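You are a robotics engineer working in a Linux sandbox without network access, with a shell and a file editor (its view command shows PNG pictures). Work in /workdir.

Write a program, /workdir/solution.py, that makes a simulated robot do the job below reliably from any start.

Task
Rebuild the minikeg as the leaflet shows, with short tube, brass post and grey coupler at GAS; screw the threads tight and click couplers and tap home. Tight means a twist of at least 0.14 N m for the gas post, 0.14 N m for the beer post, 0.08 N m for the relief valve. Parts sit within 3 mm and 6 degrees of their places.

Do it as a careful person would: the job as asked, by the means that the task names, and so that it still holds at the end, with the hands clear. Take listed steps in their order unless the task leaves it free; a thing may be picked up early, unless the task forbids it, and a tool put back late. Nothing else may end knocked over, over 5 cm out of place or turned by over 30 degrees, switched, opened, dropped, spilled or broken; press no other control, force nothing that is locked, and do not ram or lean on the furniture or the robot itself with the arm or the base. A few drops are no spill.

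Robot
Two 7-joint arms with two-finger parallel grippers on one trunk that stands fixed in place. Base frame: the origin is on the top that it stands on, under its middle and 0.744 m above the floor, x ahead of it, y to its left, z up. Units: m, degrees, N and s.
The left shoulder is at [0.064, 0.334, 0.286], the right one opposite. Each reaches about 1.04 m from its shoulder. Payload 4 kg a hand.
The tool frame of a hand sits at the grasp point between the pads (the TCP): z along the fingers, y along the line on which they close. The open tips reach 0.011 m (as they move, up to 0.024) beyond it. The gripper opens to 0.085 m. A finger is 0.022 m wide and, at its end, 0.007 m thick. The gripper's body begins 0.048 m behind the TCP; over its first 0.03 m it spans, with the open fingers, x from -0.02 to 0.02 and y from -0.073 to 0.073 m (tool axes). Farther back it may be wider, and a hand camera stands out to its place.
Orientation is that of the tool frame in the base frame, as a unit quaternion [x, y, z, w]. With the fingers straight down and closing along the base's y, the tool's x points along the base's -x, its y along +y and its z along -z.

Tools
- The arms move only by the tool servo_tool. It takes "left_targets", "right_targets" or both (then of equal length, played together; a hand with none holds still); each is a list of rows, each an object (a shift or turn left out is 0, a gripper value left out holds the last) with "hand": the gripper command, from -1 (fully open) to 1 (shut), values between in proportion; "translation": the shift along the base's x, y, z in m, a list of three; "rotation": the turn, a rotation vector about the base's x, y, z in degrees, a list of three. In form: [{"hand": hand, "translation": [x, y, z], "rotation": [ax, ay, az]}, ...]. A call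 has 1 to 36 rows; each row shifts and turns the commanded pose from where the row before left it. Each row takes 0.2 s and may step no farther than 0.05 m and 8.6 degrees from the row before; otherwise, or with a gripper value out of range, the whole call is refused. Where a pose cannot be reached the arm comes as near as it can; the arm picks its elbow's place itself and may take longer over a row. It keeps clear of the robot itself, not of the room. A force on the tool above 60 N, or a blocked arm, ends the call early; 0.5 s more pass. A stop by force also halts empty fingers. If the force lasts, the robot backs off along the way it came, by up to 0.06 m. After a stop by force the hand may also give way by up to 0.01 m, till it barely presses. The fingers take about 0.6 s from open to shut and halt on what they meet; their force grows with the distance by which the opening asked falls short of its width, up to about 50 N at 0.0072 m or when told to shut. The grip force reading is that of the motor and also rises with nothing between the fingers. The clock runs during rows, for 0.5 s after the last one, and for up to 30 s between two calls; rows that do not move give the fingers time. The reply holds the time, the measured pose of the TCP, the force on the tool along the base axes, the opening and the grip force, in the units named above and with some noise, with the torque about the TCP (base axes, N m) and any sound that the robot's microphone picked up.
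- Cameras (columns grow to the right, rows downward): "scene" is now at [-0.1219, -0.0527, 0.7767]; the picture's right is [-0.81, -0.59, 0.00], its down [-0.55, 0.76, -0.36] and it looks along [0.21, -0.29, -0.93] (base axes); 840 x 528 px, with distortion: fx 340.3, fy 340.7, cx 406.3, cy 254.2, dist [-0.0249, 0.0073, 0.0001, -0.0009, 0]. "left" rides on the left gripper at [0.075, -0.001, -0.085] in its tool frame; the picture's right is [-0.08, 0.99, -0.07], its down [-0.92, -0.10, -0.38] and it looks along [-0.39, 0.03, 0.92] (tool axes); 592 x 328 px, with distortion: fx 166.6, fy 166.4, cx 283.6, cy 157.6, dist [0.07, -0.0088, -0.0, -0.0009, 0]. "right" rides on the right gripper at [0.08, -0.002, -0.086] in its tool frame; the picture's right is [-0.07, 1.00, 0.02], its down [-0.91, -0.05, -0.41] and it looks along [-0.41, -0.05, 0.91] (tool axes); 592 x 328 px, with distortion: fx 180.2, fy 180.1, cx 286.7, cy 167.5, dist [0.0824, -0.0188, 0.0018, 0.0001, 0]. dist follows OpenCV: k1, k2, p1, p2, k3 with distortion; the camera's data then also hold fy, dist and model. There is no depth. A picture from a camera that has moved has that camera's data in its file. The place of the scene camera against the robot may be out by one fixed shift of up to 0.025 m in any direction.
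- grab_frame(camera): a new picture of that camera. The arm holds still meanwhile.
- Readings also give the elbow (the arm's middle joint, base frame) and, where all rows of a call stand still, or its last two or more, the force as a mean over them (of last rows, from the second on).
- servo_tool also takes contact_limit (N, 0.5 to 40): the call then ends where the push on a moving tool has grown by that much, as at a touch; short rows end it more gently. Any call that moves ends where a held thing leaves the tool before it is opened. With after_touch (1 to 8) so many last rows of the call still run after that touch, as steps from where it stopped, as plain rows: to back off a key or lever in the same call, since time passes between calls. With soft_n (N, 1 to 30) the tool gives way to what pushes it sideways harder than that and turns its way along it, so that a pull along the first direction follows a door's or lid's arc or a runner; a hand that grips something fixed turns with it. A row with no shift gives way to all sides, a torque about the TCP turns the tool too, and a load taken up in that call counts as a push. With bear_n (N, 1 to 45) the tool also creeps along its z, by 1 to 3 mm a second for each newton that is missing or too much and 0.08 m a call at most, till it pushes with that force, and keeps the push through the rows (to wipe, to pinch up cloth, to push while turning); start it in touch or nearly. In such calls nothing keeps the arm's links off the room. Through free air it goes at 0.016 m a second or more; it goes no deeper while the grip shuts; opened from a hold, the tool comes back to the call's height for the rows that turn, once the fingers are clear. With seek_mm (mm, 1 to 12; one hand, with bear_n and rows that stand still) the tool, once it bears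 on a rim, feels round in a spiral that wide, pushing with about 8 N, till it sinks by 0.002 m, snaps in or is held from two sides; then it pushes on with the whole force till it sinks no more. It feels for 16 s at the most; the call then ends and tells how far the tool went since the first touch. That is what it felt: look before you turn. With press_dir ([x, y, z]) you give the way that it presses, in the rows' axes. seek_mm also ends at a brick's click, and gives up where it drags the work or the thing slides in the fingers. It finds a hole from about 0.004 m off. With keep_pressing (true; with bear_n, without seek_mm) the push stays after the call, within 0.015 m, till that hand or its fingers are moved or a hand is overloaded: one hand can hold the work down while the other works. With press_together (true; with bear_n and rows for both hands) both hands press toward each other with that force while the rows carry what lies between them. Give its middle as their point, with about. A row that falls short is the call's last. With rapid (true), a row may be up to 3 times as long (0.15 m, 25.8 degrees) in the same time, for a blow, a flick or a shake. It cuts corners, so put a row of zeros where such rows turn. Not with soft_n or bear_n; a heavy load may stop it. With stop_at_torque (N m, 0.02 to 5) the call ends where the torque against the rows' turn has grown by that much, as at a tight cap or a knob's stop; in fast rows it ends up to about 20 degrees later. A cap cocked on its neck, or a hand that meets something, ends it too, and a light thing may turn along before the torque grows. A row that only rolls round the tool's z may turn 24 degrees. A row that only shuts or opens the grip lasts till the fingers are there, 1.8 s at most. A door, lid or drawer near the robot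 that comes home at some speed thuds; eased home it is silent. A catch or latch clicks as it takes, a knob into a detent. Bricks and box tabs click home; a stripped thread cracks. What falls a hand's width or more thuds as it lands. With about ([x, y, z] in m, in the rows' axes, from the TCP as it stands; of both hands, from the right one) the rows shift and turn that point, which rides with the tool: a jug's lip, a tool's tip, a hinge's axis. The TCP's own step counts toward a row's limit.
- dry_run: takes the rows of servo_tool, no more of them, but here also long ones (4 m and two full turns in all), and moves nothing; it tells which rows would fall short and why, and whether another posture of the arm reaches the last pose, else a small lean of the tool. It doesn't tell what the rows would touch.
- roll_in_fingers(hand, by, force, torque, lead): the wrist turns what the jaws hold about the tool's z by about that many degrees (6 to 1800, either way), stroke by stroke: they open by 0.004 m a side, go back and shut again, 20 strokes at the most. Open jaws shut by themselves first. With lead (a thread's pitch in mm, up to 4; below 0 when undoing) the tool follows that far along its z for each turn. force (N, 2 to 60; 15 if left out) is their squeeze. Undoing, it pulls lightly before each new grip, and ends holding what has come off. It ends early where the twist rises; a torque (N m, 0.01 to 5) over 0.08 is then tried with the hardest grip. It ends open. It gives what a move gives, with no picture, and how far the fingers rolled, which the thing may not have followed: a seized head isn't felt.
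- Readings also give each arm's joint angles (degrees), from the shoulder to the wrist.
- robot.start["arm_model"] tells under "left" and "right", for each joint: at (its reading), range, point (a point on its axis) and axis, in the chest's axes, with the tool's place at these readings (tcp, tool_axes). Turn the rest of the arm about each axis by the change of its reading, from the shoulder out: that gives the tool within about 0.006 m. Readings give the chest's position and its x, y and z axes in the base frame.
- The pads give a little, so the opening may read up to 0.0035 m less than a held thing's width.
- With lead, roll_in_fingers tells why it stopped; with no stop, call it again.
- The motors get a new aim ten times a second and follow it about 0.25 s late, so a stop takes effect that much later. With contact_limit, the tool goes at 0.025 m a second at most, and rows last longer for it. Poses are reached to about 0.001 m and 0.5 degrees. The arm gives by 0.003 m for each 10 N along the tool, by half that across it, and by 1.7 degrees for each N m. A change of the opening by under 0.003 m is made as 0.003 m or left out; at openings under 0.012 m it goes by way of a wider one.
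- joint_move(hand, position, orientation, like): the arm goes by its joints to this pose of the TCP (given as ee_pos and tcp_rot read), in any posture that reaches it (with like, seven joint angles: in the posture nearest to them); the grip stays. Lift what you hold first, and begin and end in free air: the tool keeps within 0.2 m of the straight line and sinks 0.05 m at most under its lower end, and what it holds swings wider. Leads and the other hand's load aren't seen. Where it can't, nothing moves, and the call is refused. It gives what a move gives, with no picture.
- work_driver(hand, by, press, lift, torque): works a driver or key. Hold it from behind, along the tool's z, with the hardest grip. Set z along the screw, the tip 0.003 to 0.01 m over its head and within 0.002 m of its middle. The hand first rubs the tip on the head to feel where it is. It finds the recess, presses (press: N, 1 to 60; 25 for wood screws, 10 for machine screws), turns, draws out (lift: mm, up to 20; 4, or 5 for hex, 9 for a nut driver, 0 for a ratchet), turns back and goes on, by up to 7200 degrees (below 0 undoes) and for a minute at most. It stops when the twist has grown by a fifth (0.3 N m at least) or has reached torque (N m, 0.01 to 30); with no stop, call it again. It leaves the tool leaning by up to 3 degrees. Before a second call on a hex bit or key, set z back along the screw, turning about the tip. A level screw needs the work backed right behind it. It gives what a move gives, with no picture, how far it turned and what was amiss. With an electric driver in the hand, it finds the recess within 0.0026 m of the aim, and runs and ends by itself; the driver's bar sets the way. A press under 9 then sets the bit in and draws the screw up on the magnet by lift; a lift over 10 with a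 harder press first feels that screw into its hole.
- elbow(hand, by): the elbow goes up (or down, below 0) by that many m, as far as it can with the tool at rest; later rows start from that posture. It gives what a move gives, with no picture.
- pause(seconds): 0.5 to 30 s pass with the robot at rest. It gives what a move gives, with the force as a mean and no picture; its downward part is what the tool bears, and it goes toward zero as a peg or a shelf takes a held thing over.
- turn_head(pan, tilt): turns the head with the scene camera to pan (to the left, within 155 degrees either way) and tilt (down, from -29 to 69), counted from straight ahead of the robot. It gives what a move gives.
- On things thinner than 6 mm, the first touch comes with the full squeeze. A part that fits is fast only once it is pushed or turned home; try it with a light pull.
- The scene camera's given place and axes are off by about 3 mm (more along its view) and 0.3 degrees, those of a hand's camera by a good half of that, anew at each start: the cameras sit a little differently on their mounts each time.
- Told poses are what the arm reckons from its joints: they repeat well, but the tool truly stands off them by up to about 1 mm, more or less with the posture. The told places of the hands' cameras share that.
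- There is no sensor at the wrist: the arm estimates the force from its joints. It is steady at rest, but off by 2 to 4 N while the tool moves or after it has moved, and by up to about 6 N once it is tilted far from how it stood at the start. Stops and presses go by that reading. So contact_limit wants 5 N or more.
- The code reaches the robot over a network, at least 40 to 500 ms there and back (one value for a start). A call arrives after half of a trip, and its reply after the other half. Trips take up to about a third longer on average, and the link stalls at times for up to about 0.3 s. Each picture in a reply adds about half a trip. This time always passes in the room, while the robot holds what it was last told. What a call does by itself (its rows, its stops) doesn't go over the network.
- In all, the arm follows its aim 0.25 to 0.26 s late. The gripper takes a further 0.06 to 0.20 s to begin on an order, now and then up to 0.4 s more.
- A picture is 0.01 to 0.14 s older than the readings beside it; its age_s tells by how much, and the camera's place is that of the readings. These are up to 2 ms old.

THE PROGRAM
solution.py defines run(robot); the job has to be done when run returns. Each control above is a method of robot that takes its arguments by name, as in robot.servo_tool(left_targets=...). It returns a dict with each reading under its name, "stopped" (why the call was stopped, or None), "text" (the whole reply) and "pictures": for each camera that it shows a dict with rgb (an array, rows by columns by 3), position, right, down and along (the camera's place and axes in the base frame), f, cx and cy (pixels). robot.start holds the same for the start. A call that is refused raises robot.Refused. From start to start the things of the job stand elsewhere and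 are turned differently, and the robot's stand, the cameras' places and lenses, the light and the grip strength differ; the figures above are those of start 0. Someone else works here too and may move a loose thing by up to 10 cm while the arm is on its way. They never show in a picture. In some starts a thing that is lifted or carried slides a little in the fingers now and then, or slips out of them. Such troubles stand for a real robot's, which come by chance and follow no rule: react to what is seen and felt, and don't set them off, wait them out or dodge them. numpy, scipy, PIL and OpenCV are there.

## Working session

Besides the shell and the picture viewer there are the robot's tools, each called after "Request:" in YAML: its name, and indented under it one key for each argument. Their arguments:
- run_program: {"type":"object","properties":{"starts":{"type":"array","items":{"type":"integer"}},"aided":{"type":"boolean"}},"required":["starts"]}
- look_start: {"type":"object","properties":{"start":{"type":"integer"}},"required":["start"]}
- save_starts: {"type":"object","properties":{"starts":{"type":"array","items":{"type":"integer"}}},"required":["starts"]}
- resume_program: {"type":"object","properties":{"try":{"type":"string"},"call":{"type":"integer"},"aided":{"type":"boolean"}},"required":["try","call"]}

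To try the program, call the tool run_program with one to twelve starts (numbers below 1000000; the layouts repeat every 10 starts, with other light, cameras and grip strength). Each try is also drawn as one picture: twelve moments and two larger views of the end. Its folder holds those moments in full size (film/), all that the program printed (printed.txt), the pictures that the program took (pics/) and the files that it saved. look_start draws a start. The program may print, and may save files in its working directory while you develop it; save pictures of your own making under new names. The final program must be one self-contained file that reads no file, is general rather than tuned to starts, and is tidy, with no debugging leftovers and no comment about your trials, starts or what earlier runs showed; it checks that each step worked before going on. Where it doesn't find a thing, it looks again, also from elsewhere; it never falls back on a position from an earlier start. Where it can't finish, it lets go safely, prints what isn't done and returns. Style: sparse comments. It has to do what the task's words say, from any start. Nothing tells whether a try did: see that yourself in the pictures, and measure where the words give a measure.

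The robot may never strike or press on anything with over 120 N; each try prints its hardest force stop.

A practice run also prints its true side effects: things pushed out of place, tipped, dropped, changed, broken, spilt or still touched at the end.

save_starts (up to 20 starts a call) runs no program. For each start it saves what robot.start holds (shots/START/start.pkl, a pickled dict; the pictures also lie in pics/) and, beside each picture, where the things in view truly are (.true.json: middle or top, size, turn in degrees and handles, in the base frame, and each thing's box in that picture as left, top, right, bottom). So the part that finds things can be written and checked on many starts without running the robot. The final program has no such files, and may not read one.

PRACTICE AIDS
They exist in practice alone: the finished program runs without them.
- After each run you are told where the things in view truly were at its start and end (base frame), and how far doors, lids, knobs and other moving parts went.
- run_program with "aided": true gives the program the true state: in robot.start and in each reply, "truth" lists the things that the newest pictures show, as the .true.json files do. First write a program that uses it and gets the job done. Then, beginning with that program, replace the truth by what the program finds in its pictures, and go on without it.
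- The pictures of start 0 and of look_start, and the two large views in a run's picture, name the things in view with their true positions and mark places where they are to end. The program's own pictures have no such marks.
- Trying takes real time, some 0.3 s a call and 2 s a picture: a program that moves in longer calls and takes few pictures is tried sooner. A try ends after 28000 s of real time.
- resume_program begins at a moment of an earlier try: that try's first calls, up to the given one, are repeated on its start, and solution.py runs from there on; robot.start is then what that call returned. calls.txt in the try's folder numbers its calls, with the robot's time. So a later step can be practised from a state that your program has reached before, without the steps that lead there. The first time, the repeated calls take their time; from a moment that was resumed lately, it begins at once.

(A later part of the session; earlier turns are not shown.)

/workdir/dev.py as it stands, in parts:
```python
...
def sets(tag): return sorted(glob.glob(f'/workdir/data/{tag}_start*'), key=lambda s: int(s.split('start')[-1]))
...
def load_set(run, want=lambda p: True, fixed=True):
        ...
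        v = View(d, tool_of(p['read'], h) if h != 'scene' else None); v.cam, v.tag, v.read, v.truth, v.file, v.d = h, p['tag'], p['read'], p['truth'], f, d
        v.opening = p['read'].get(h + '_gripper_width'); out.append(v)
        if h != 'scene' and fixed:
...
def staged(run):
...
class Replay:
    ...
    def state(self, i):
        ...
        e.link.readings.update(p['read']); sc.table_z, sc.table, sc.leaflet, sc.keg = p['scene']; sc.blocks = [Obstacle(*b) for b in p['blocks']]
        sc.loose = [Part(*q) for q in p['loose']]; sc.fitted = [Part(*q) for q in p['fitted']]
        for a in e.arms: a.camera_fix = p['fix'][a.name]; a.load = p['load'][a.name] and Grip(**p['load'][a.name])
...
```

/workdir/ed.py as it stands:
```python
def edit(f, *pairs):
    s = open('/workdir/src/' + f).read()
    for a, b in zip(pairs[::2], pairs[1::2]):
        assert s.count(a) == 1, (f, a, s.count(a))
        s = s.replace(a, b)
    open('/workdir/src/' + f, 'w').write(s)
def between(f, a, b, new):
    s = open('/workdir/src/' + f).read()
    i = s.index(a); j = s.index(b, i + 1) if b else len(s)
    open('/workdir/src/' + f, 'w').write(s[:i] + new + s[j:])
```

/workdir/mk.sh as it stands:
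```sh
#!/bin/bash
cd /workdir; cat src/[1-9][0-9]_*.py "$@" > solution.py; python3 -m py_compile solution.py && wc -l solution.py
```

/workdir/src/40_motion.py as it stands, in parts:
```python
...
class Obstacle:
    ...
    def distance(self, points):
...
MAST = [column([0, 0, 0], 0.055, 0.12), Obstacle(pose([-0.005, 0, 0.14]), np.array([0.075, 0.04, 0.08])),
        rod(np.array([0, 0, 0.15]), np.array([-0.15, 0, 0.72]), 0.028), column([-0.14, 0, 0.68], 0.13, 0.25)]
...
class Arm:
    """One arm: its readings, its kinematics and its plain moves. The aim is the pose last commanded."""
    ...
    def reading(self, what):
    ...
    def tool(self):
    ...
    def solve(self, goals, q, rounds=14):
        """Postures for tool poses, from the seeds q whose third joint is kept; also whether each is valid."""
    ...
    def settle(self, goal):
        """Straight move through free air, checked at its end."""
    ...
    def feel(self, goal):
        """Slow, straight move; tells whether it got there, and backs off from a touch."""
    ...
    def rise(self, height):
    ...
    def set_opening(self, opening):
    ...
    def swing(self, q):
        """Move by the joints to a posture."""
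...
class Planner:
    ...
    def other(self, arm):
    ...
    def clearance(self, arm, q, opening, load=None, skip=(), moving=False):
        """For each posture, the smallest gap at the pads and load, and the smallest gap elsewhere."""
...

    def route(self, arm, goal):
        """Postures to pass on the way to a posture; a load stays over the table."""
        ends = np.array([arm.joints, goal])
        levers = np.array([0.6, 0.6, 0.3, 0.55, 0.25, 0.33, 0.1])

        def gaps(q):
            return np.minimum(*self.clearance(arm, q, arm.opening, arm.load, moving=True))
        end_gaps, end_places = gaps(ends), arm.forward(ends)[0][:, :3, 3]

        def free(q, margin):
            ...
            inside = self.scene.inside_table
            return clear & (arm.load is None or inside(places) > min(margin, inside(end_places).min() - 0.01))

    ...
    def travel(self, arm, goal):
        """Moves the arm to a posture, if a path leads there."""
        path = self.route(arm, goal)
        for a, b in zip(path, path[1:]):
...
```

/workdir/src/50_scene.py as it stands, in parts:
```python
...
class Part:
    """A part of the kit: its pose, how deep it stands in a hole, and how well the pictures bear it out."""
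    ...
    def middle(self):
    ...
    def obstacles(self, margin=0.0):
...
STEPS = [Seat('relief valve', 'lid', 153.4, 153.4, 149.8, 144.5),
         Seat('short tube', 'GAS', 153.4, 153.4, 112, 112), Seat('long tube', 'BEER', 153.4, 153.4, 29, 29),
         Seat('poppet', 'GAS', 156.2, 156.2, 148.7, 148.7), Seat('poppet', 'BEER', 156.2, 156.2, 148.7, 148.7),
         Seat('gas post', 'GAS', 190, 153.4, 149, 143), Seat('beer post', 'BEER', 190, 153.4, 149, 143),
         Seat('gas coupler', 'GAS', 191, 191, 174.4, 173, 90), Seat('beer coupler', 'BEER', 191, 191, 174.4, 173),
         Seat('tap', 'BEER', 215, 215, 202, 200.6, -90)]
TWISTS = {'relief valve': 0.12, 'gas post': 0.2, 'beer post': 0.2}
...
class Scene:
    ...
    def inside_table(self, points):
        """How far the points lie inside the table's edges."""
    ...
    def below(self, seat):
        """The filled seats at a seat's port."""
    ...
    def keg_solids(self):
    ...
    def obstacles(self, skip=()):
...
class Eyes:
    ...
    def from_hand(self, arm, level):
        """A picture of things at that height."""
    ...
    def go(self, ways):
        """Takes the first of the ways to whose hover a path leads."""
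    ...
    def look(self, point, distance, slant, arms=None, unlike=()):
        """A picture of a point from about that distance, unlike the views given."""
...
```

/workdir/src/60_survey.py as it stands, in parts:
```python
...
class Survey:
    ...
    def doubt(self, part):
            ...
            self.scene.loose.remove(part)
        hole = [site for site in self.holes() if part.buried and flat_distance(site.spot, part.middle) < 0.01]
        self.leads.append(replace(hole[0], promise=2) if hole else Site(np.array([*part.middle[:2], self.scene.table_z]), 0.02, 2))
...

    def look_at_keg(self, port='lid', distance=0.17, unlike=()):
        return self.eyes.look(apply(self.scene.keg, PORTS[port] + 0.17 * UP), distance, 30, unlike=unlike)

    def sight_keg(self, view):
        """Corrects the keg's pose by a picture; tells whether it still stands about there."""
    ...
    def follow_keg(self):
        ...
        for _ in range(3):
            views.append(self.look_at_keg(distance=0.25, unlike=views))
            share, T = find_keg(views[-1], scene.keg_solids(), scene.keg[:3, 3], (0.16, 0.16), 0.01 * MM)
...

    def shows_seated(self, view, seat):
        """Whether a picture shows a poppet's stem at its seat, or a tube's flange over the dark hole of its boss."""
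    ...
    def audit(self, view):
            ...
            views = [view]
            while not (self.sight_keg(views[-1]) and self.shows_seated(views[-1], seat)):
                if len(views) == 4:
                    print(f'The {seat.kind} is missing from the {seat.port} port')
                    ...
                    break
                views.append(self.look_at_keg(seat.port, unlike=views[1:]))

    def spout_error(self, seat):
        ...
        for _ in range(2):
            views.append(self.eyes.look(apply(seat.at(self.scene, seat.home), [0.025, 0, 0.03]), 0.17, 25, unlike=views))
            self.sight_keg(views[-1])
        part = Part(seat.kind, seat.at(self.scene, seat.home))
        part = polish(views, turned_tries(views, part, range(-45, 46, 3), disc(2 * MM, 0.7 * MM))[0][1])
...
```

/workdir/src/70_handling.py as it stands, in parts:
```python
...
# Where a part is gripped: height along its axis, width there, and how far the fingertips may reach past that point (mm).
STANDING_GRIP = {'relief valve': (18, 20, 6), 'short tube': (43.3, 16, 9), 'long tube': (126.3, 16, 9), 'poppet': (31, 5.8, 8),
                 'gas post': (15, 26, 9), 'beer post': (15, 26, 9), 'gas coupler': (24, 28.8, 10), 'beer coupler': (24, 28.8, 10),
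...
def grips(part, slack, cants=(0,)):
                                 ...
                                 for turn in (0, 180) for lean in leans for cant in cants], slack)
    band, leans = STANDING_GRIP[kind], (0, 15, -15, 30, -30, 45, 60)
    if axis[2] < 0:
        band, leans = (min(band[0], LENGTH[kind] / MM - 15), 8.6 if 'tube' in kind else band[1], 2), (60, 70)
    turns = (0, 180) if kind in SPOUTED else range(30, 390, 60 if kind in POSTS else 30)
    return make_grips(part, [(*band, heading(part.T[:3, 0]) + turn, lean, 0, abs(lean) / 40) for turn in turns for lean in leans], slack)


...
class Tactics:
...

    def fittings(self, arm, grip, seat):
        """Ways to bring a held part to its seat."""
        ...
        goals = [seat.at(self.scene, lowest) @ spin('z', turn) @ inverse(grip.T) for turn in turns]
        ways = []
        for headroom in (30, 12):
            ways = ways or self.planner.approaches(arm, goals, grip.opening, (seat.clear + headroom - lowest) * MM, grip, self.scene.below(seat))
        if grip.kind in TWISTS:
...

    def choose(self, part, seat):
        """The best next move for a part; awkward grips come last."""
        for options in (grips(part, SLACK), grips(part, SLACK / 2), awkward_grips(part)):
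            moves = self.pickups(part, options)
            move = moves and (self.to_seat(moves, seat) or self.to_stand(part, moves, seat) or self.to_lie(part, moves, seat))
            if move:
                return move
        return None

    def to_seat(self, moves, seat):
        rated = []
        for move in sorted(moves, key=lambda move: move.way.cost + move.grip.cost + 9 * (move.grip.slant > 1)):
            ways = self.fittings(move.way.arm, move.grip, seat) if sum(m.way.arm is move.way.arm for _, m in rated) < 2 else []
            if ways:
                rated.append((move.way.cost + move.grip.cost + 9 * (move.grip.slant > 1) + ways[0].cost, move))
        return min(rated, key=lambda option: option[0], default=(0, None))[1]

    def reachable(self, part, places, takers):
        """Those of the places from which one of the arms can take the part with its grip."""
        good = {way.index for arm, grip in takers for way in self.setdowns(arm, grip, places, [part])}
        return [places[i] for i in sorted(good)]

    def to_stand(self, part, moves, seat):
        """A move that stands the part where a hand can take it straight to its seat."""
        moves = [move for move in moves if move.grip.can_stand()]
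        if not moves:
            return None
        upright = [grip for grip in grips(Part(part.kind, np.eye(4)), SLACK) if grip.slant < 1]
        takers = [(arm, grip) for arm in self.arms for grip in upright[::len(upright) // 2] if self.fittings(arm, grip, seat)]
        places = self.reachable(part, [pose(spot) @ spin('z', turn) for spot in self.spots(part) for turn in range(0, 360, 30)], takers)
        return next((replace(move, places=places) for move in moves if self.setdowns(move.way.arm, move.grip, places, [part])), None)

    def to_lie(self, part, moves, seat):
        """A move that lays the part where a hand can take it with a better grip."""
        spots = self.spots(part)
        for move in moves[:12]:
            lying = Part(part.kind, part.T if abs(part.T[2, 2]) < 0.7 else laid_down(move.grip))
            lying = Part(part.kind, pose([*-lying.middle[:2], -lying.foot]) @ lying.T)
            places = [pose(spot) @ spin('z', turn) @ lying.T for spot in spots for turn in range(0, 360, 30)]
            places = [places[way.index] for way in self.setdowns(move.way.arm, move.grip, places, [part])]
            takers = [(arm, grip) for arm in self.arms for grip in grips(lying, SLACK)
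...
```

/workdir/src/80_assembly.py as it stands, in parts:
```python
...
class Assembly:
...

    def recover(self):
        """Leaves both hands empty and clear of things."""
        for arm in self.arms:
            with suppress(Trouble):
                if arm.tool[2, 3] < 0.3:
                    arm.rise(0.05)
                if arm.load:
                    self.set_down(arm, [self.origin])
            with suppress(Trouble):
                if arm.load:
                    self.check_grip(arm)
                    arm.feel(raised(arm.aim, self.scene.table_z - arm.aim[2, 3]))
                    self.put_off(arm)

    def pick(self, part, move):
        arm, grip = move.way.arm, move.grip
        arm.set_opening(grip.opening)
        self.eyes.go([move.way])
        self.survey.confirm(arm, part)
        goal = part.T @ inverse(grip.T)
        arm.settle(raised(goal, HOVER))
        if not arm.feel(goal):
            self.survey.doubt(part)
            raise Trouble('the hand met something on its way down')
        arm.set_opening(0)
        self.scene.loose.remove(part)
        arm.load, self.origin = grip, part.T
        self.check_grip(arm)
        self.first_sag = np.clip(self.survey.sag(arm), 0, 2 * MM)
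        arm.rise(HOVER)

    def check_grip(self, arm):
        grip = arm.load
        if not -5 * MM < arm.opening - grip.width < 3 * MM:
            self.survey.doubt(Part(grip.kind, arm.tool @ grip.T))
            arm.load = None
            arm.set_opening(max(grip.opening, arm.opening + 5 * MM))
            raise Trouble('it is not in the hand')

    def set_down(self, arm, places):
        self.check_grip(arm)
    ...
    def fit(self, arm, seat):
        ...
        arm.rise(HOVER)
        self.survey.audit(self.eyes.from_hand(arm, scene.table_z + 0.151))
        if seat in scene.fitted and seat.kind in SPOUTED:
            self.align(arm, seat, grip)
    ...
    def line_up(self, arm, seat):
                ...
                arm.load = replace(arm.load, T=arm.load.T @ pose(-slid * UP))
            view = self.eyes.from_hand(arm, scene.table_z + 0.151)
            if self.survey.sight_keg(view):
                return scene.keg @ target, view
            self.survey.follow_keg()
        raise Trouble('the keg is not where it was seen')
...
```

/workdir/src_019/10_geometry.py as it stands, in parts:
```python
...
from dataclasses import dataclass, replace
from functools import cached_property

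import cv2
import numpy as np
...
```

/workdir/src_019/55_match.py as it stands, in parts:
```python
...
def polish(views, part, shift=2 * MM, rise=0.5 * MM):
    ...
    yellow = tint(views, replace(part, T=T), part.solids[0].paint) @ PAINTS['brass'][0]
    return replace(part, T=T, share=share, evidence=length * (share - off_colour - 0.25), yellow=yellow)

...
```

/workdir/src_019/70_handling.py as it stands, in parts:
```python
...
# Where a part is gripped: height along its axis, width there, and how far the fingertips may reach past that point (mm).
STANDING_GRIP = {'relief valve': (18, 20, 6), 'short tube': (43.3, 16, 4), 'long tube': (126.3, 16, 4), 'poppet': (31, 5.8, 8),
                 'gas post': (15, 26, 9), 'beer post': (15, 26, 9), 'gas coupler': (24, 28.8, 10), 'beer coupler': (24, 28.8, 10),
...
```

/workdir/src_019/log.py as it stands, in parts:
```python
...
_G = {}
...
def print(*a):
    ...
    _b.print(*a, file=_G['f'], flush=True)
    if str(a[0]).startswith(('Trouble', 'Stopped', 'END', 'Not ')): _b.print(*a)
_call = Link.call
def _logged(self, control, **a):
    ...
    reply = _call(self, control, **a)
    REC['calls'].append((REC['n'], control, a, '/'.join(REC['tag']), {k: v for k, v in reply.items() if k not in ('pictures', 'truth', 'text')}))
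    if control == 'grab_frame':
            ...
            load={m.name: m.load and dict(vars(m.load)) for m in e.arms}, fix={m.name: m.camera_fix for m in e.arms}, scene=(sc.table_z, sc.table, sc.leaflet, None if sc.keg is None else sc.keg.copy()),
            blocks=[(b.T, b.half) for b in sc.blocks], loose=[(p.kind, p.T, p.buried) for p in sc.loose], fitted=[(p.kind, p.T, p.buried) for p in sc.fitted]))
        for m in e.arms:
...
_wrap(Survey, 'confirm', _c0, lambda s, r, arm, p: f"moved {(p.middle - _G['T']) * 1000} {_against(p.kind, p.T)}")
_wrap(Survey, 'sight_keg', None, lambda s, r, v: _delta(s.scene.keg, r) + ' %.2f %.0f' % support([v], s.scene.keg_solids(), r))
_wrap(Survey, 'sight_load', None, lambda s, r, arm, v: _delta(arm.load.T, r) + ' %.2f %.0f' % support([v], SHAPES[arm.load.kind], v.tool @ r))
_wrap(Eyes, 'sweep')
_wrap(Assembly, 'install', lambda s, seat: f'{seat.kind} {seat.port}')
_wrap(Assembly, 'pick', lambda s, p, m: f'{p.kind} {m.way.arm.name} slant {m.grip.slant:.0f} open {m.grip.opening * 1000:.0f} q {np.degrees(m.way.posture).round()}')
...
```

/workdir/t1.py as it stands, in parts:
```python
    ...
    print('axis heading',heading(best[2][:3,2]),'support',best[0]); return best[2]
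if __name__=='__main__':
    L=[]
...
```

```bash
cd /workdir && cat > p1.py <<'E'
from ed import *
between('80_assembly.py','    def recover(self)','    def set_down(self','''    def recover(self):
        """Leaves both hands empty and clear of things."""
        for arm in self.arms:
            with suppress(Trouble):
                foot = apply(arm.tool, arm.load.T[:3, 3] if arm.load else np.zeros(3))
                if foot[2] < 0.3:
                    in_keg = arm.load and flat_distance(foot, self.scene.keg[:3, 3]) < KEG_RADIUS
                    arm.rise(max(0.05, 0.18 - foot[2] if in_keg else 0))
                if arm.load:
                    self.set_down(arm, [self.origin])
            with suppress(Trouble):
                if arm.load:
                    self.check_grip(arm)
                    arm.feel(raised(arm.aim, self.scene.table_z - arm.aim[2, 3]))
                    self.put_off(arm)

    def pick(self, part, move):
        arm, grip = move.way.arm, move.grip
        arm.set_opening(grip.opening)
        self.eyes.go([move.way])
        self.survey.confirm(arm, part)
        goal = part.T @ inverse(grip.T)
        arm.settle(raised(goal, HOVER))
        if not arm.feel(goal):
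            self.survey.doubt(part)
            raise Trouble('the hand met something on its way down')
        arm.set_opening(0)
        if not -5 * MM < arm.opening - grip.width < 3 * MM:
            self.survey.doubt(part)
            arm.set_opening(grip.opening)
            raise Trouble('the fingers did not close on it')
        self.scene.loose.remove(part)
        arm.load, self.origin = grip, part.T
        self.first_sag = np.clip(self.survey.sag(arm), 0, 2 * MM)
        arm.rise(HOVER)

    def check_grip(self, arm):
        if arm.opening < 2 * MM:
            self.survey.lose(arm.tool[:3, 3])
            arm.load = None
            raise Trouble('it is no longer in the hand')

''')
edit('60_survey.py','''            while not (self.sight_keg(views[-1]) and self.shows_seated(views[-1], seat)):
''','''            while not self.shows_seated(views[-1], seat):
''','''                views.append(self.look_at_keg(seat.port, unlike=views[1:]))
''','''                views.append(self.look_at_keg(seat.at(self.scene, 170)[:3, 3], views[1:]))
''','''            views.append(self.eyes.look(apply(seat.at(self.scene, seat.home), [0.025, 0, 0.03]), 0.17, 25, unlike=views))
            self.sight_keg(views[-1])
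''','''            views.append(self.look_at_keg(apply(seat.at(self.scene, seat.home), [0.025, 0, 0.03]), views))
''','''    def look_at_keg(self, port='lid', distance=0.17, unlike=()):
        return self.eyes.look(apply(self.scene.keg, PORTS[port] + 0.17 * UP), distance, 30, unlike=unlike)

''','','''self.look_at_keg(distance=0.25, unlike=views))''','''self.eyes.look(scene.keg[:3, 3] + 0.16 * UP, 0.25, 25, unlike=views))''',
'''    def shows_seated(''','''    def look_at_keg(self, point, unlike):
        view = self.eyes.look(point, 0.17, 30, unlike=unlike)
        if not self.sight_keg(view):
            self.follow_keg()
        return view

    def shows_seated(''',
"if part.buried and flat_distance(site.spot, part.middle) < 0.01]","if flat_distance(site.spot, part.middle) < 0.01]")
edit('80_assembly.py','''        self.survey.audit(self.eyes.from_hand(arm, scene.table_z + 0.151))
''','''        view = self.eyes.from_hand(arm, scene.table_z + 0.151)
        self.survey.sight_keg(view)
        self.survey.audit(view)
''')
edit('55_match.py','''share=share, evidence=length * (share - off_colour - 0.25)''','''share=share - off_colour / 2, evidence=length * (share - off_colour - 0.25)''')
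edit('log.py',"fitted=[(p.kind, p.T, p.buried) for p in sc.fitted]","fitted=[(STEPS.index(s), T) for s, T in sc.fitted.items()]",
"if k not in ('pictures', 'truth', 'text')}))","if k not in ('pictures', 'text')}))",
"('Trouble', 'Stopped', 'END', 'Not ')","('Trouble', 'Stopped', 'END', 'The ')")
between('log.py',"_wrap(Survey, 'sight_keg'","_wrap(Eyes, 'sweep')",'''def _k0(s, v): _G['K'] = s.scene.keg
_sk = Survey.sight_keg
def _sight(s, v):
    K = s.scene.keg; r = _sk(s, v); print('      sight_keg', r, _delta(K, s.scene.keg) + ' %.2f %.0f' % support([v], s.scene.keg_solids(), s.scene.keg)); return r
Survey.sight_keg = _sight
_wrap(Survey, 'sag', None, lambda s, r, arm: '%.1f' % (r * 1000))
_wrap(Survey, 'shows_seated', None, lambda s, r, v, seat: f'{seat.kind} {seat.port} {r}')
_wrap(Survey, 'spout_error', None, lambda s, r, seat: f'{r:.1f} ' + _against(seat.kind, seat.at(s.scene, seat.home)))
_wrap(Survey, 'audit')
_wrap(Survey, 'follow_keg', lambda s: '', lambda s, r: _keg(s, s.scene.keg))
_low = Arm.lower
def _lower(m, d):
    r = _low(m, d)
    if m.load and 'insert' in REC['tag']: print('        lower', r, 'foot', (inverse(_G['eyes'].scene.keg) @ m.tool @ m.load.T)[:3, 3] * 1000, 'F', m.reading('ft_force'), 'n', REC['n'])
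    return r
Arm.lower = _lower
_ease = Arm.ease_off
def _ease_off(m):
    if 'press' in REC['tag']: print('        pressed give %.1f' % (m.give * 1000), 'z %.1f' % (m.tool[2, 3] * 1000), 'F', m.reading('ft_force'))
    _ease(m)
Arm.ease_off = _ease_off
_wrap(Assembly, 'insert')
_wrap(Assembly, 'press', lambda s, arm, *a: 'z %.1f' % (arm.tool[2, 3] * 1000))
''')
edit('log.py',"_wrap(Assembly, 'install'","_wrap(Assembly, 'advance'")
E
python3 p1.py && python3 - <<'E'
s=open('/workdir/dev.py').read()
s=s.replace("sc.fitted = [Part(*q) for q in p['fitted']]","sc.fitted = {STEPS[q[0] if len(q) == 2 else k]: q[1] if len(q) == 2 else inverse(sc.keg) @ q[1] for k, q in enumerate(p['fitted'])}")
open('/workdir/dev.py','w').write(s)
E
cat > t20.py <<'E'
from dev import *
import time
def one(eyes, part, seat):
    sc = eyes.scene; T = Tactics(eyes.planner); line = seat.kind.replace(' ', '')[:6] + ':'
    try:
        for i in range(5):
            m = T.choose(part, seat)
            if not m: raise Trouble('no pick')
            arm = m.way.arm; eyes.link.readings[arm.name + '_gripper_width'] = m.grip.opening
            line += f' {arm.name[0]}{m.grip.slant:.0f}' + '!' * bool(m.grip.opening - m.grip.width < .01) + 'E' * bool(m.grip.cost >= 3)
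            eyes.go([m.way]); sc.loose.remove(part); arm.load = m.grip; eyes.link.readings[arm.name + '_gripper_width'] = m.grip.width; line += '^'
            if m.places is None:
                w = eyes.go(T.fittings(arm, m.grip, seat)); arm.load = None
                if seat.kind in TWISTS: line += f'/{T.stroke(arm, w.posture, m.grip.opening, seat)}'
                if seat.kind == 'tap' and m.grip.slant > 1:
                    part = Part('tap', pose(seat.at(sc, seat.home)[:3, 3]) @ spin('z', heading((w.goal @ m.grip.T)[:3, 0])), SINKS['tap'])
                    q, ok = arm.solve(raised(w.goal, HOVER)[None], w.hover[None]); arm.swing(q[0]); sc.loose.append(part); continue
                break
            w = eyes.go(T.setdowns(arm, m.grip, m.places)); arm.load = None; part = Part(part.kind, m.places[w.index]); sc.loose.append(part)
        else: line += ' LOOP'
    except Trouble as e:
        line += ' ' + str(e).upper()
    for a in eyes.arms: a.load = None
    if part in sc.loose: sc.loose.remove(part)
    return line
def plan(r, eyes):
    sc = eyes.scene; log = []
    for seat in STEPS:
        log.append(one(eyes, [p for p in sc.loose if p.kind == seat.kind][0], seat)); sc.fitted[seat] = inverse(sc.keg) @ seat.at(sc, seat.home)
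    return log
if __name__ == '__main__':
    for run in sets('016')[int(sys.argv[1])::2]:
        r, eyes = staged(run); t0 = time.time()
        print(run[-2:], ' | '.join(plan(r, eyes)).replace('^', ''), round(r.t), round(time.time() - t0))
E
export OMP_NUM_THREADS=1 OPENBLAS_NUM_THREADS=1; python3 t20.py 0 > o0.txt & python3 t20.py 1 > o1.txt; wait; cat o0.txt o1.txt; ./mk.sh src/log.py
```

```text
30 relief: r110 r60 r0/120 | shortt: r0 | longtu: l0 | poppet: r0 | poppet: l0 | gaspos: r60 r0/120 | beerpo: r120 r60 r0/120 | gascou: r63 r0 | beerco: r114 r64 r0 | tap: l0 307 14
32 relief: r70 r60 r0/120 | shortt: r0 | longtu: r0 | poppet: r0 | poppet: r0 | gaspos: r110 r60 r0/120 | beerpo: l60 l0/120 | gascou: r64 r0 | beerco: l64 r0 | tap: r0 295 12
34 relief: r60 r0/120 | shortt: NO PICK | longtu: r0 | poppet: r0 | poppet: r0 | gaspos: r60 r0/120 | beerpo: r60 r0/120 | gascou: r64 r0 | beerco: r74 r64 r0 | tap: r0 233 12
36 relief: r90 r60 r0/120 | shortt: r0 | longtu: r0 | poppet: r0 | poppet: r0 | gaspos: r60 r0/120 | beerpo: l60 l0/120 | gascou: r114 r63 l0 | beerco: r64 r0 | tap: r0 287 14
38 relief: r60 r0/120 | shortt: r0 | longtu: r0 | poppet: r0 | poppet: r0 | gaspos: r60 r0/120 | beerpo: r60 r0/120 | gascou: r63 r0 | beerco: l64 r0 | tap: r0 276 12
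31 relief: r50 r0/120 | shortt: r0 | longtu: r0 | poppet: r0 | poppet: r0 | gaspos: r110 l50 l0/120 | beerpo: r100 r60 r0/120 | gascou: r64 r0 | beerco: r64 r0 | tap: r0 280 13
33 relief: r90!E r60 r0/120 | shortt: r30 | longtu: l0 | poppet: r90 NO CLEAR PATH | poppet: l15 | gaspos: r90! r60 r0/120 | beerpo: l70 r60 r0/120 | gascou: r104 r63 r0 | beerco: l64 l0 | tap: r0 387 16
35 relief: l90 l60 l0/120 | shortt: r0 | longtu: r0 | poppet: r0 | poppet: r0 | gaspos: l60 l0/120 | beerpo: r60 l0/120 | gascou: r64 l0 | beerco: r64 l0 | tap: r0 351 13
37 relief: r90! r60 r0/120 | shortt: r0 | longtu: r0 | poppet: r0 | poppet: r0 | gaspos: l60 r0/120 | beerpo: r100 r60 r0/120 | gascou: r63 r0 | beerco: r64 r0 | tap: r0 262 14
39 relief: r60 r0/120 | shortt: r0 | longtu: r0 | poppet: r0 | poppet: r0 | gaspos: r60 r0/120 | beerpo: r60 l0/120 | gascou: r64 r0 | beerco: r124 r54 r0 | tap: r0 261 12
2181 solution.py
```

```bash
cd /workdir
cat > t22.py <<'E'
from t20 import *
r,eyes=staged(sets('016')[4]); sc=eyes.scene; T=Tactics(eyes.planner)
p=[p for p in sc.loose if p.kind=='short tube'][0]; print(p.middle, sc.keg[:3,3],[ (q.kind,q.middle) for q in sc.loose if flat_distance(q.middle,p.middle)<.12])
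for sl in (SLACK,SLACK/2):
  for m in T.pickups(p,grips(p,sl)): print(m.way.arm.name,m.grip.slant,len(T.fittings(m.way.arm,m.grip,STEPS[1])))
STANDING_GRIP['short tube']=(43.3,16,4)
for m in T.pickups(p,grips(p,SLACK)): print('4',m.way.arm.name,m.grip.slant,np.degrees(m.way.posture).round(),len(T.fittings(m.way.arm,m.grip,STEPS[1])),eyes.planner.clearance(m.way.arm,m.way.posture[None],m.grip.opening,None,[p]))
r,eyes=staged(sets('016')[3]); sc=eyes.scene; T=Tactics(eyes.planner)
print([(q.kind,q.middle) for q in sc.loose], sc.keg[:3,3])
for seat in STEPS[:3]:
    print(one(eyes,[p for p in sc.loose if p.kind==seat.kind][0],seat)); sc.fitted[seat] = inverse(sc.keg) @ seat.at(sc, seat.home)
p=[p for p in sc.loose if p.kind=='poppet'][0]
for m in T.pickups(p,grips(p,SLACK)): print(m.way.arm.name,m.grip.slant,np.degrees(m.way.posture).round(),[np.degrees(w.posture).round() for w in T.fittings(m.way.arm,m.grip,STEPS[3])][:5])
print(one(eyes,p,STEPS[3]))
E
python3 t22.py
```

```text
[ 0.04 -0.44  0.02] [ 0.28 -0.27 -0.01] [('short tube', array([ 0.04, -0.44,  0.02]))]
4 right 59.99999999999999 [  -5.   62.   30.  133.   -2.   46. -149.] 16 (array([0.01]), array([0.01]))
4 right 45.0 [ -10.   49.   30.  144.    2.   32. -148.] 17 (array([0.01]), array([0.]))
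[('short tube', array([0.14, 0.27, 0.02])), ('poppet', array([0.16, 0.23, 0.  ])), ('long tube', array([ 0.22, -0.33,  0.07])), ('poppet', array([ 0.25, -0.38,  0.05])), ('gas post', array([0.03, 0.1 , 0.01])), ('gas coupler', array([0.01, 0.22, 0.01])), ('beer post', array([ 0.01, -0.16,  0.01])), ('beer coupler', array([ 0.13, -0.26,  0.01])), ('relief valve', array([0.19, 0.09, 0.01])), ('tap', array([ 0.28, -0.44,  0.06]))] [ 0.22 -0.08 -0.  ]
relief: r90!E^ r60^ r0^/120
shortt: r30^
longtu: l0^
right 90.0 [ 79.  52.   0.  80.   0.  48. -78.] [array([130.,  87.,  65.,  85.,   6.,  90.,  65.])]
right 100.0 [ 74.  54.   0.  77. -12.  53. -65.] []
right 100.0 [ 74.  54.   0.  77. -12.  53. 115.] []
right 90.0 [ 79.  52.   0.  80.   0.  48. 102.] [array([ 130.,   87.,   65.,   85.,    6.,   90., -115.])]
right 80.0 [ 85.  51.   0.  82.  14.  46. -94.] [array([ 97.,  61.,   0.,  87.,  41., 105.,  21.]), array([  9.,  66., -30.,  84., -25.,  95., -39.])]
poppet: r90^ NO CLEAR PATH
```

```bash
cd /workdir && cat > p1.py <<'E'
from ed import *
edit('70_handling.py',"'short tube': (43.3, 16, 9), 'long tube': (126.3, 16, 9)","'short tube': (43.3, 16, 4), 'long tube': (126.3, 16, 4)",
'''    return make_grips(part, [(*band, heading(part.T[:3, 0]) + turn, lean, 0, abs(lean) / 40) for turn in turns for lean in leans], slack)
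''','''    return make_grips(part, [(height, width, past + 5 * ('tube' in kind and not lean), heading(part.T[:3, 0]) + turn, lean, 0, abs(lean) / 40)
                             for turn in turns for lean in leans], slack)
''','''    band, leans = STANDING_GRIP[kind], (0, 15, -15, 30, -30, 45, 60)
    if axis[2] < 0:
        band, leans = (min(band[0], LENGTH[kind] / MM - 15), 8.6 if 'tube' in kind else band[1], 2), (60, 70)
''','''    (height, width, past), leans = STANDING_GRIP[kind], (0, 15, -15, 30, -30, 45, 60)
    if axis[2] < 0:
        height, width, past, leans = min(height, LENGTH[kind] / MM - 15), 8.6 if 'tube' in kind else width, 2, (60, 70)
''')
between('70_handling.py','    def choose(self',None,'''    def choose(self, part, seat):
        """The best next move for a part that has a clear path onward; awkward grips come last."""
        for options in (grips(part, SLACK), grips(part, SLACK / 2), awkward_grips(part)):
            moves = self.pickups(part, options)
            for scheme in (self.to_seat, self.to_stand, self.to_lie) if moves else ():
                for move, onward in islice(scheme(part, moves, seat), 6):
                    if any(len(self.planner.route(way.arm, move.way.hover, way.hover, move.grip.width, move.grip)) for way in onward[:3]):
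                        return move
        return None

    def to_seat(self, part, moves, seat):
        """Moves that take the part straight to its seat, each with its ways there."""
        def cost(move):
            return move.way.cost + move.grip.cost + (9 + move.grip.slant / 20) * (move.grip.slant > 1)
        found = []
        for move in sorted(moves, key=cost):
            if sum(other.way.arm is move.way.arm for other, _ in found) < 3 and (ways := self.fittings(move.way.arm, move.grip, seat)):
                found.append((move, ways))
        return sorted(found, key=lambda option: cost(option[0]) + option[1][0].cost)

    def reachable(self, part, places, takers):
        """Those of the places from which one of the arms can take the part with its grip."""
        good = {way.index for arm, grip in takers for way in self.setdowns(arm, grip, places, [part])}
        return [places[i] for i in sorted(good)]

    def to_stand(self, part, moves, seat):
        """Moves that stand the part where a hand can take it straight to its seat."""
        moves = [move for move in moves if move.grip.can_stand()]
        upright = [grip for grip in grips(Part(part.kind, np.eye(4)), SLACK) if grip.slant < 1]
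        takers = [(arm, grip) for arm in self.arms for grip in upright[::len(upright) // 2] if moves and self.fittings(arm, grip, seat)]
        places = self.reachable(part, [pose(spot) @ spin('z', turn) for spot in self.spots(part) for turn in range(0, 360, 30)], takers)
        for move in moves:
            if ways := self.setdowns(move.way.arm, move.grip, places, [part]):
                yield replace(move, places=places), ways

    def to_lie(self, part, moves, seat):
        """Moves that lay the part where a hand can take it with a better grip."""
        spots = self.spots(part)
        for move in moves[:12]:
            lying = Part(part.kind, part.T if abs(part.T[2, 2]) < 0.7 else laid_down(move.grip))
            lying = Part(part.kind, pose([*-lying.middle[:2], -lying.foot]) @ lying.T)
            places = [pose(spot) @ spin('z', turn) @ lying.T for spot in spots for turn in range(0, 360, 30)]
            places = [places[way.index] for way in self.setdowns(move.way.arm, move.grip, places, [part])]
            takers = [(arm, grip) for arm in self.arms for grip in grips(lying, SLACK)
                      if places and (grip.can_stand() or self.fittings(arm, grip, seat))]
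            if places := self.reachable(part, places, takers):
                yield replace(move, places=places), self.setdowns(move.way.arm, move.grip, places, [part])
''')
edit('10_geometry.py','from functools import cached_property\n','from functools import cached_property\nfrom itertools import islice\n')
edit('40_motion.py','''    def route(self, arm, goal):
        """Postures to pass on the way to a posture; a load stays over the table."""
        ends = np.array([arm.joints, goal])
''','''    def route(self, arm, start, goal, opening, load, moving=False):
        """Postures to pass on the way between two; a load stays over the table."""
        ends = np.array([start, goal])
''',"self.clearance(arm, q, arm.opening, arm.load, moving=True))","self.clearance(arm, q, opening, load, moving=moving))",
"(arm.load is None or inside","(load is None or inside",
"path = self.route(arm, goal)","path = self.route(arm, arm.joints, goal, arm.opening, arm.load, moving=True)")
E
python3 p1.py; cat > t21.py <<'E'
from t20 import *
rng=np.random.default_rng(int(sys.argv[2]) if len(sys.argv)>2 else 0)
for run in sets('016')[int(sys.argv[1])::2]:
    r, eyes = staged(run); sc=eyes.scene; out=[]; t0=time.time()
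    for k,seat in enumerate(STEPS):
        p=[p for p in sc.loose if p.kind==seat.kind][0]; sc.loose.remove(p)
        for _ in range(200):
            tilt,roll,per=[x for x in RESTS[seat.kind] if 45<x[0]<135][0]
            at=p.middle+rng.normal(0,0.06,3) if k!=4 else apply(sc.keg,[0.18,0,0])+rng.normal(0,0.005+_*0.001,3)
            q=Part(seat.kind,pose([*at[:2],sc.table_z])@spin('z',rng.uniform(0,360))@resting(seat.kind,tilt,roll))
            if all(o.distance(q.spine).min()>0.017 for o in sc.obstacles()+MAST+[a.plate for a in eyes.arms]) and sc.inside_table(q.middle)>0.02: break
        sc.loose.append(q); line=one(eyes,q,seat).replace('^','')
        if 'NO' in line or 'LOOP' in line: line+=f' {q.middle[:2]} keg {flat_distance(q.middle,sc.keg[:3,3]):.3f} blk {min(b.distance(q.middle) for b in sc.blocks):.3f}'
        out.append(line); sc.fitted[seat] = inverse(sc.keg) @ seat.at(sc, seat.home)
    print(run[-2:],' | '.join(out),round(time.time()-t0))
E
export OMP_NUM_THREADS=1 OPENBLAS_NUM_THREADS=1; python3 t20.py 0 > o0.txt & python3 t20.py 1 > o1.txt; wait; cat o0.txt o1.txt | grep "^3[34]\|NO\|LOOP";  python3 t21.py 0 > o0.txt & python3 t21.py 1 > o1.txt; wait; cat o0.txt o1.txt
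```

```text
34 relief: r60 r0/120 | shortt: r45 | longtu: r0 | poppet: r0 | poppet: r0 | gaspos: r60 r0/120 | beerpo: r60 r0/120 | gascou: r64 r0 | beerco: r74 r64 r0 | tap: r0 257 14
33 relief: r90!E r60 r0/120 | shortt: r15 | longtu: l0 | poppet: r80 | poppet: l15 | gaspos: r90! r60 r0/120 | beerpo: l70 r60 r0/120 | gascou: r104 r63 r0 | beerco: l64 l0 | tap: r0 403 19
30 relief: r60 r0/120 | shortt: r65 | longtu: l108! l68 | poppet: r80 | poppet: l80 | gaspos: l120 l60 r0/120 | beerpo: r60 r0/120 | gascou: r104 r64 r0 | beerco: r124 r64 r0 | tap: r60 NO PICK [0.11 0.06] keg 0.382 blk 0.086 35
32 relief: r50 r0/120 | shortt: r75 | longtu: l78 | poppet: r80 | poppet: NO PICK [ 0.25 -0.11] keg 0.188 blk 0.025 | gaspos: r60! r0/120 | beerpo: l60 r0/120 | gascou: r114 r64 r0 | beerco: r64 r0 | tap: r60 NO PICK [ 0.24 -0.01] keg 0.292 blk 0.063 22
34 relief: r60 r0/120 | shortt: NO PICK [ 0.11 -0.44] keg 0.237 blk 0.100 | longtu: l88 r68 | poppet: r80 | poppet: NO PICK [ 0.14 -0.36] keg 0.158 blk 0.178 | gaspos: r60 r0/120 | beerpo: r60 r0/120 | gascou: r64 r0 | beerco: r84 r64 r0 | tap: l70 NO PICK [ 0.12 -0.01] keg 0.307 blk 0.061 29
36 relief: r60 r0/120 | shortt: r65 | longtu: NO PICK [ 0.13 -0.03] keg 0.258 blk 0.027 | poppet: r80 | poppet: l80 | gaspos: l130 l60 r0/120 | beerpo: r60 l0/120 | gascou: r63 r0 | beerco: r64 r0 | tap: r70 NO PICK [0.16 0.15] keg 0.428 blk 0.115 21
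38 relief: r60 r0/120 | shortt: r105 r65 | longtu: r78 | poppet: r80 | poppet: r90 | gaspos: r60 r0/120 | beerpo: l60 r0/120 | gascou: r63 r0 | beerco: r64 r0 | tap: r90 NO PICK [0.21 0.15] keg 0.447 blk 0.059 30
31 relief: r50 r60 r0/120 | shortt: r65 | longtu: NO PICK [0.18 0.09] keg 0.364 blk 0.024 | poppet: r80 | poppet: r90 | gaspos: r70 r60 r0/120 | beerpo: r110 r60 r0/120 | gascou: r63 r0 | beerco: r64 r0 | tap: r60 NO PICK [ 0.3  -0.03] keg 0.227 blk 0.079 23
33 relief: r90!E r60 r0/120 | shortt: r105 r75 | longtu: r108 r88 | poppet: r80 | poppet: l100! r80 | gaspos: r60 r0/120 | beerpo: l110 r60 r0/120 | gascou: r53 r0 | beerco: l94 l64 r0 | tap: r90! NO PICK [ 0.23 -0.47] keg 0.390 blk 0.030 38
35 relief: r110 r60 r0/120 | shortt: r75 | longtu: l88 | poppet: r80 | poppet: l80 | gaspos: r110 r60 l0/120 | beerpo: l60 l0/120 | gascou: r64 l0 | beerco: r54 r0 | tap: r90 NO PICK [0.2 0.2] keg 0.409 blk 0.042 29
37 relief: r60 r0/120 | shortt: r65 | longtu: r68 | poppet: r80 | poppet: NO PICK [ 0.13 -0.41] keg 0.176 blk 0.105 | gaspos: r60 r0/120 | beerpo: r50 r0/120 | gascou: r104 r64 r0 | beerco: r104 r64 r0 | tap: r50 NO PICK [0.24 0.08] keg 0.377 blk 0.049 22
39 relief: r90!E r60 r0/120 | shortt: r65 | longtu: l78! | poppet: r80 | poppet: l80 | gaspos: l60 r0/120 | beerpo: r60 l0/120 | gascou: r63 r0 | beerco: r64 r0 | tap: NO PICK [0.11 0.04] keg 0.370 blk 0.045 13
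```

```bash
cd /workdir && cat > p1.py <<'E'
from ed import *
edit('70_handling.py',"    def fittings(self, arm, grip, seat):","    def fittings(self, arm, grip, seat, part=None):",
"        ways = []\n        for headroom","        ways, skip = [], self.scene.below(seat) + [part]\n        for headroom",
"* MM, grip, self.scene.below(seat))","* MM, grip, skip)",
"(ways := self.fittings(move.way.arm, move.grip, seat))","(ways := self.fittings(move.way.arm, move.grip, seat, part))")
E
python3 p1.py; ./mk.sh src/log.py
```

```text
2184 solution.py
```

Request:
run_program:
  starts: [40,44,43,46]
  aided: true

```text
start 40: the program ran to its end; ended at 1702 s after 796 calls; force stops 0; side effects: none; picture: runs/020_start40/film.png
truly, at the start (base frame, m): party minikeg middle [0.229, -0.302, 0.074], turned 93.0 degrees; short dip tube middle [0.399, -0.039, 0.018], turned 142.0 degrees; poppet middle [0.22, -0.729, 0.017], turned -68.0 degrees; long dip tube middle [0.104, -0.127, 0.064], turned 119.0 degrees; poppet middle [0.143, -0.079, 0.05], turned -162.0 degrees; gas post middle [0.285, -0.021, 0.009], turned 136.0 degrees; gas coupler middle [0.333, -0.595, 0.009], turned -132.0 degrees; beer post middle [0.362, -0.512, 0.009], turned 157.0 degrees; beer coupler middle [0.286, -0.472, 0.012], turned 132.0 degrees; relief valve middle [0.358, -0.386, 0.006], turned -67.0 degrees; keg tap middle [0.198, -0.043, 0.058], turned 51.0 degrees; high oak block middle [0.143, -0.079, 0.016], turned 51.0 degrees; low oak block middle [0.177, -0.631, 0.006], turned 54.0 degrees
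truly, at the end (base frame, m): party minikeg middle [0.229, -0.301, 0.074], turned 93.0 degrees; short dip tube middle [0.233, -0.358, 0.13], turned 98.0 degrees; long dip tube middle [0.226, -0.243, 0.089], turned 179.0 degrees; poppet middle [0.233, -0.358, 0.166], turned 161.0 degrees; gas post middle [0.233, -0.359, 0.163], turned -172.0 degrees; gas coupler middle [0.223, -0.359, 0.19], turned 92.0 degrees; beer post middle [0.226, -0.243, 0.163], turned 144.0 degrees; beer coupler middle [0.226, -0.243, 0.19], turned -154.0 degrees; relief valve middle [0.261, -0.299, 0.156], turned -20.0 degrees; keg tap middle [0.246, -0.242, 0.233], turned 94.0 degrees; low oak block middle [0.177, -0.631, 0.006], turned 54.0 degrees; leaflet middle [-0.113, -0.64, 0.129], turned 85.0 degrees
END t=1702 calls 796 pics 138 cpu 114

start 44: the program ran to its end; ended at 1676 s after 770 calls; force stops 0; side effects: none; picture: runs/020_start44/film.png
truly, at the start (base frame, m): party minikeg middle [0.276, -0.274, 0.073], turned -146.0 degrees; short dip tube middle [0.043, -0.439, 0.018], turned 72.0 degrees; poppet middle [0.407, -0.655, 0.016], turned 46.0 degrees; long dip tube middle [0.223, -0.08, 0.063], turned -140.0 degrees; poppet middle [0.214, -0.019, 0.049], turned -127.0 degrees; gas post middle [0.334, -0.049, 0.009], turned 22.0 degrees; gas coupler middle [0.288, -0.459, 0.009], turned -175.0 degrees; beer post middle [0.403, -0.465, 0.009], turned -64.0 degrees; beer coupler middle [0.182, 0.114, 0.011], turned 117.0 degrees; relief valve middle [0.441, -0.543, 0.006], turned -101.0 degrees; keg tap middle [0.225, 0.045, 0.057], turned 99.0 degrees; low oak block middle [0.212, -0.61, 0.006], turned 147.0 degrees
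truly, at the end (base frame, m): party minikeg middle [0.276, -0.273, 0.073], turned -146.0 degrees; short dip tube middle [0.324, -0.241, 0.13], turned -11.0 degrees; long dip tube middle [0.228, -0.306, 0.088], turned 133.0 degrees; poppet middle [0.323, -0.241, 0.165], turned -164.0 degrees; gas post middle [0.323, -0.241, 0.163], turned -101.0 degrees; gas coupler middle [0.329, -0.248, 0.19], turned -143.0 degrees; beer post middle [0.228, -0.306, 0.163], turned 174.0 degrees; beer coupler middle [0.228, -0.306, 0.19], turned -154.0 degrees; relief valve middle [0.258, -0.247, 0.155], turned 0.0 degrees; keg tap middle [0.219, -0.288, 0.233], turned -153.0 degrees; low oak block middle [0.212, -0.61, 0.006], turned 147.0 degrees; leaflet middle [-0.03, -0.688, 0.128], turned 87.0 degrees
END t=1675 calls 770 pics 135 cpu 132

start 43: the program ran to its end; ended at 829 s after 415 calls; force stops 0; side effects: none; picture: runs/020_start43/film.png
truly, at the start (base frame, m): party minikeg middle [0.22, -0.076, 0.077], turned -103.0 degrees; short dip tube middle [0.138, 0.267, 0.021], turned -143.0 degrees; poppet middle [0.162, 0.225, 0.005], turned 93.0 degrees; long dip tube middle [0.221, -0.327, 0.067], turned -170.0 degrees; poppet middle [0.251, -0.381, 0.053], turned 23.0 degrees; gas post middle [0.034, 0.098, 0.012], turned -1.0 degrees; gas coupler middle [0.012, 0.212, 0.012], turned -31.0 degrees; beer post middle [0.007, -0.158, 0.012], turned -6.0 degrees; beer coupler middle [0.133, -0.262, 0.015], turned -6.0 degrees; relief valve middle [0.189, 0.086, 0.009], turned -126.0 degrees; keg tap middle [0.263, -0.445, 0.061], turned -61.0 degrees; leaflet middle [0.487, 0.192, 0.132], turned -90.0 degrees; high oak block middle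 [0.251, -0.381, 0.019], turned -61.0 degrees
truly, at the end (base frame, m): party minikeg middle [0.22, -0.076, 0.077], turned -103.0 degrees; short dip tube middle [0.138, 0.267, 0.021], turned -143.0 degrees; poppet middle [0.162, 0.225, 0.005], turned 93.0 degrees; long dip tube middle [0.221, -0.327, 0.067], turned -170.0 degrees; poppet middle [0.251, -0.381, 0.053], turned 23.0 degrees; gas post middle [0.034, 0.098, 0.012], turned -1.0 degrees; gas coupler middle [0.012, 0.212, 0.012], turned -31.0 degrees; beer post middle [0.007, -0.158, 0.012], turned -6.0 degrees; beer coupler middle [0.133, -0.262, 0.015], turned -6.0 degrees; relief valve middle [0.387, -0.198, 0.009], turned -121.0 degrees; keg tap middle [0.263, -0.445, 0.061], turned -61.0 degrees; high oak block middle [0.251, -0.381, 0.019], turned -61.0 degrees
Trouble with the relief valve: joint_move was refused: it found no way there; nothing moved
Trouble with the relief valve: joint_move was refused: it found no way there; nothing moved
Trouble with the relief valve: joint_move was refused: it found no way there; nothing moved
Trouble with the relief valve: joint_move was refused: it found no way there; nothing moved
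Trouble with the relief valve: joint_move was refused: it found no way there; nothing moved
Stopped: the relief valve could not be fitted. Not fitted: relief valve (lid), short tube (GAS), long tube (BEER), poppet (GAS), poppet (BEER), gas post (GAS), beer post (BEER), gas coupler (GAS), beer coupler (BEER), tap (BEER)
END t=829 calls 415 pics 83 cpu 151

start 46: the program ran to its end; ended at 1670 s after 804 calls; force stops 0; side effects: none; picture: runs/020_start46/film.png
truly, at the start (base frame, m): party minikeg middle [0.236, -0.266, 0.073], turned 98.0 degrees; short dip tube middle [0.326, -0.634, 0.017], turned 37.0 degrees; poppet middle [0.448, -0.34, 0.016], turned -17.0 degrees; long dip tube middle [0.171, -0.073, 0.063], turned 169.0 degrees; poppet middle [0.207, -0.022, 0.049], turned -140.0 degrees; gas post middle [0.329, -0.144, 0.008], turned -35.0 degrees; gas coupler middle [0.337, -0.425, 0.008], turned 16.0 degrees; beer post middle [0.418, 0.005, 0.008], turned -36.0 degrees; beer coupler middle [0.368, -0.556, 0.011], turned 72.0 degrees; relief valve middle [0.364, -0.503, 0.005], turned -27.0 degrees; keg tap middle [0.259, 0.017, 0.057], turned 55.0 degrees; low oak block middle [0.254, -0.574, 0.005], turned 87.0 degrees
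truly, at the end (base frame, m): party minikeg middle [0.237, -0.265, 0.073], turned 98.0 degrees; gas post middle [0.245, -0.323, 0.163], turned 133.0 degrees; gas coupler middle [0.236, -0.324, 0.19], turned 97.0 degrees; beer post middle [0.229, -0.208, 0.163], turned -178.0 degrees; beer coupler middle [0.229, -0.208, 0.19], turned -91.0 degrees; relief valve middle [0.269, -0.261, 0.155], turned -141.0 degrees; keg tap middle [0.249, -0.205, 0.232], turned 99.0 degrees; low oak block middle [0.254, -0.574, 0.005], turned 87.0 degrees; leaflet middle [-0.052, -0.628, 0.128], turned 90.0 degrees
Trouble with the gas coupler: it has slipped out of the hand
END t=1670 calls 804 pics 147 cpu 145
```

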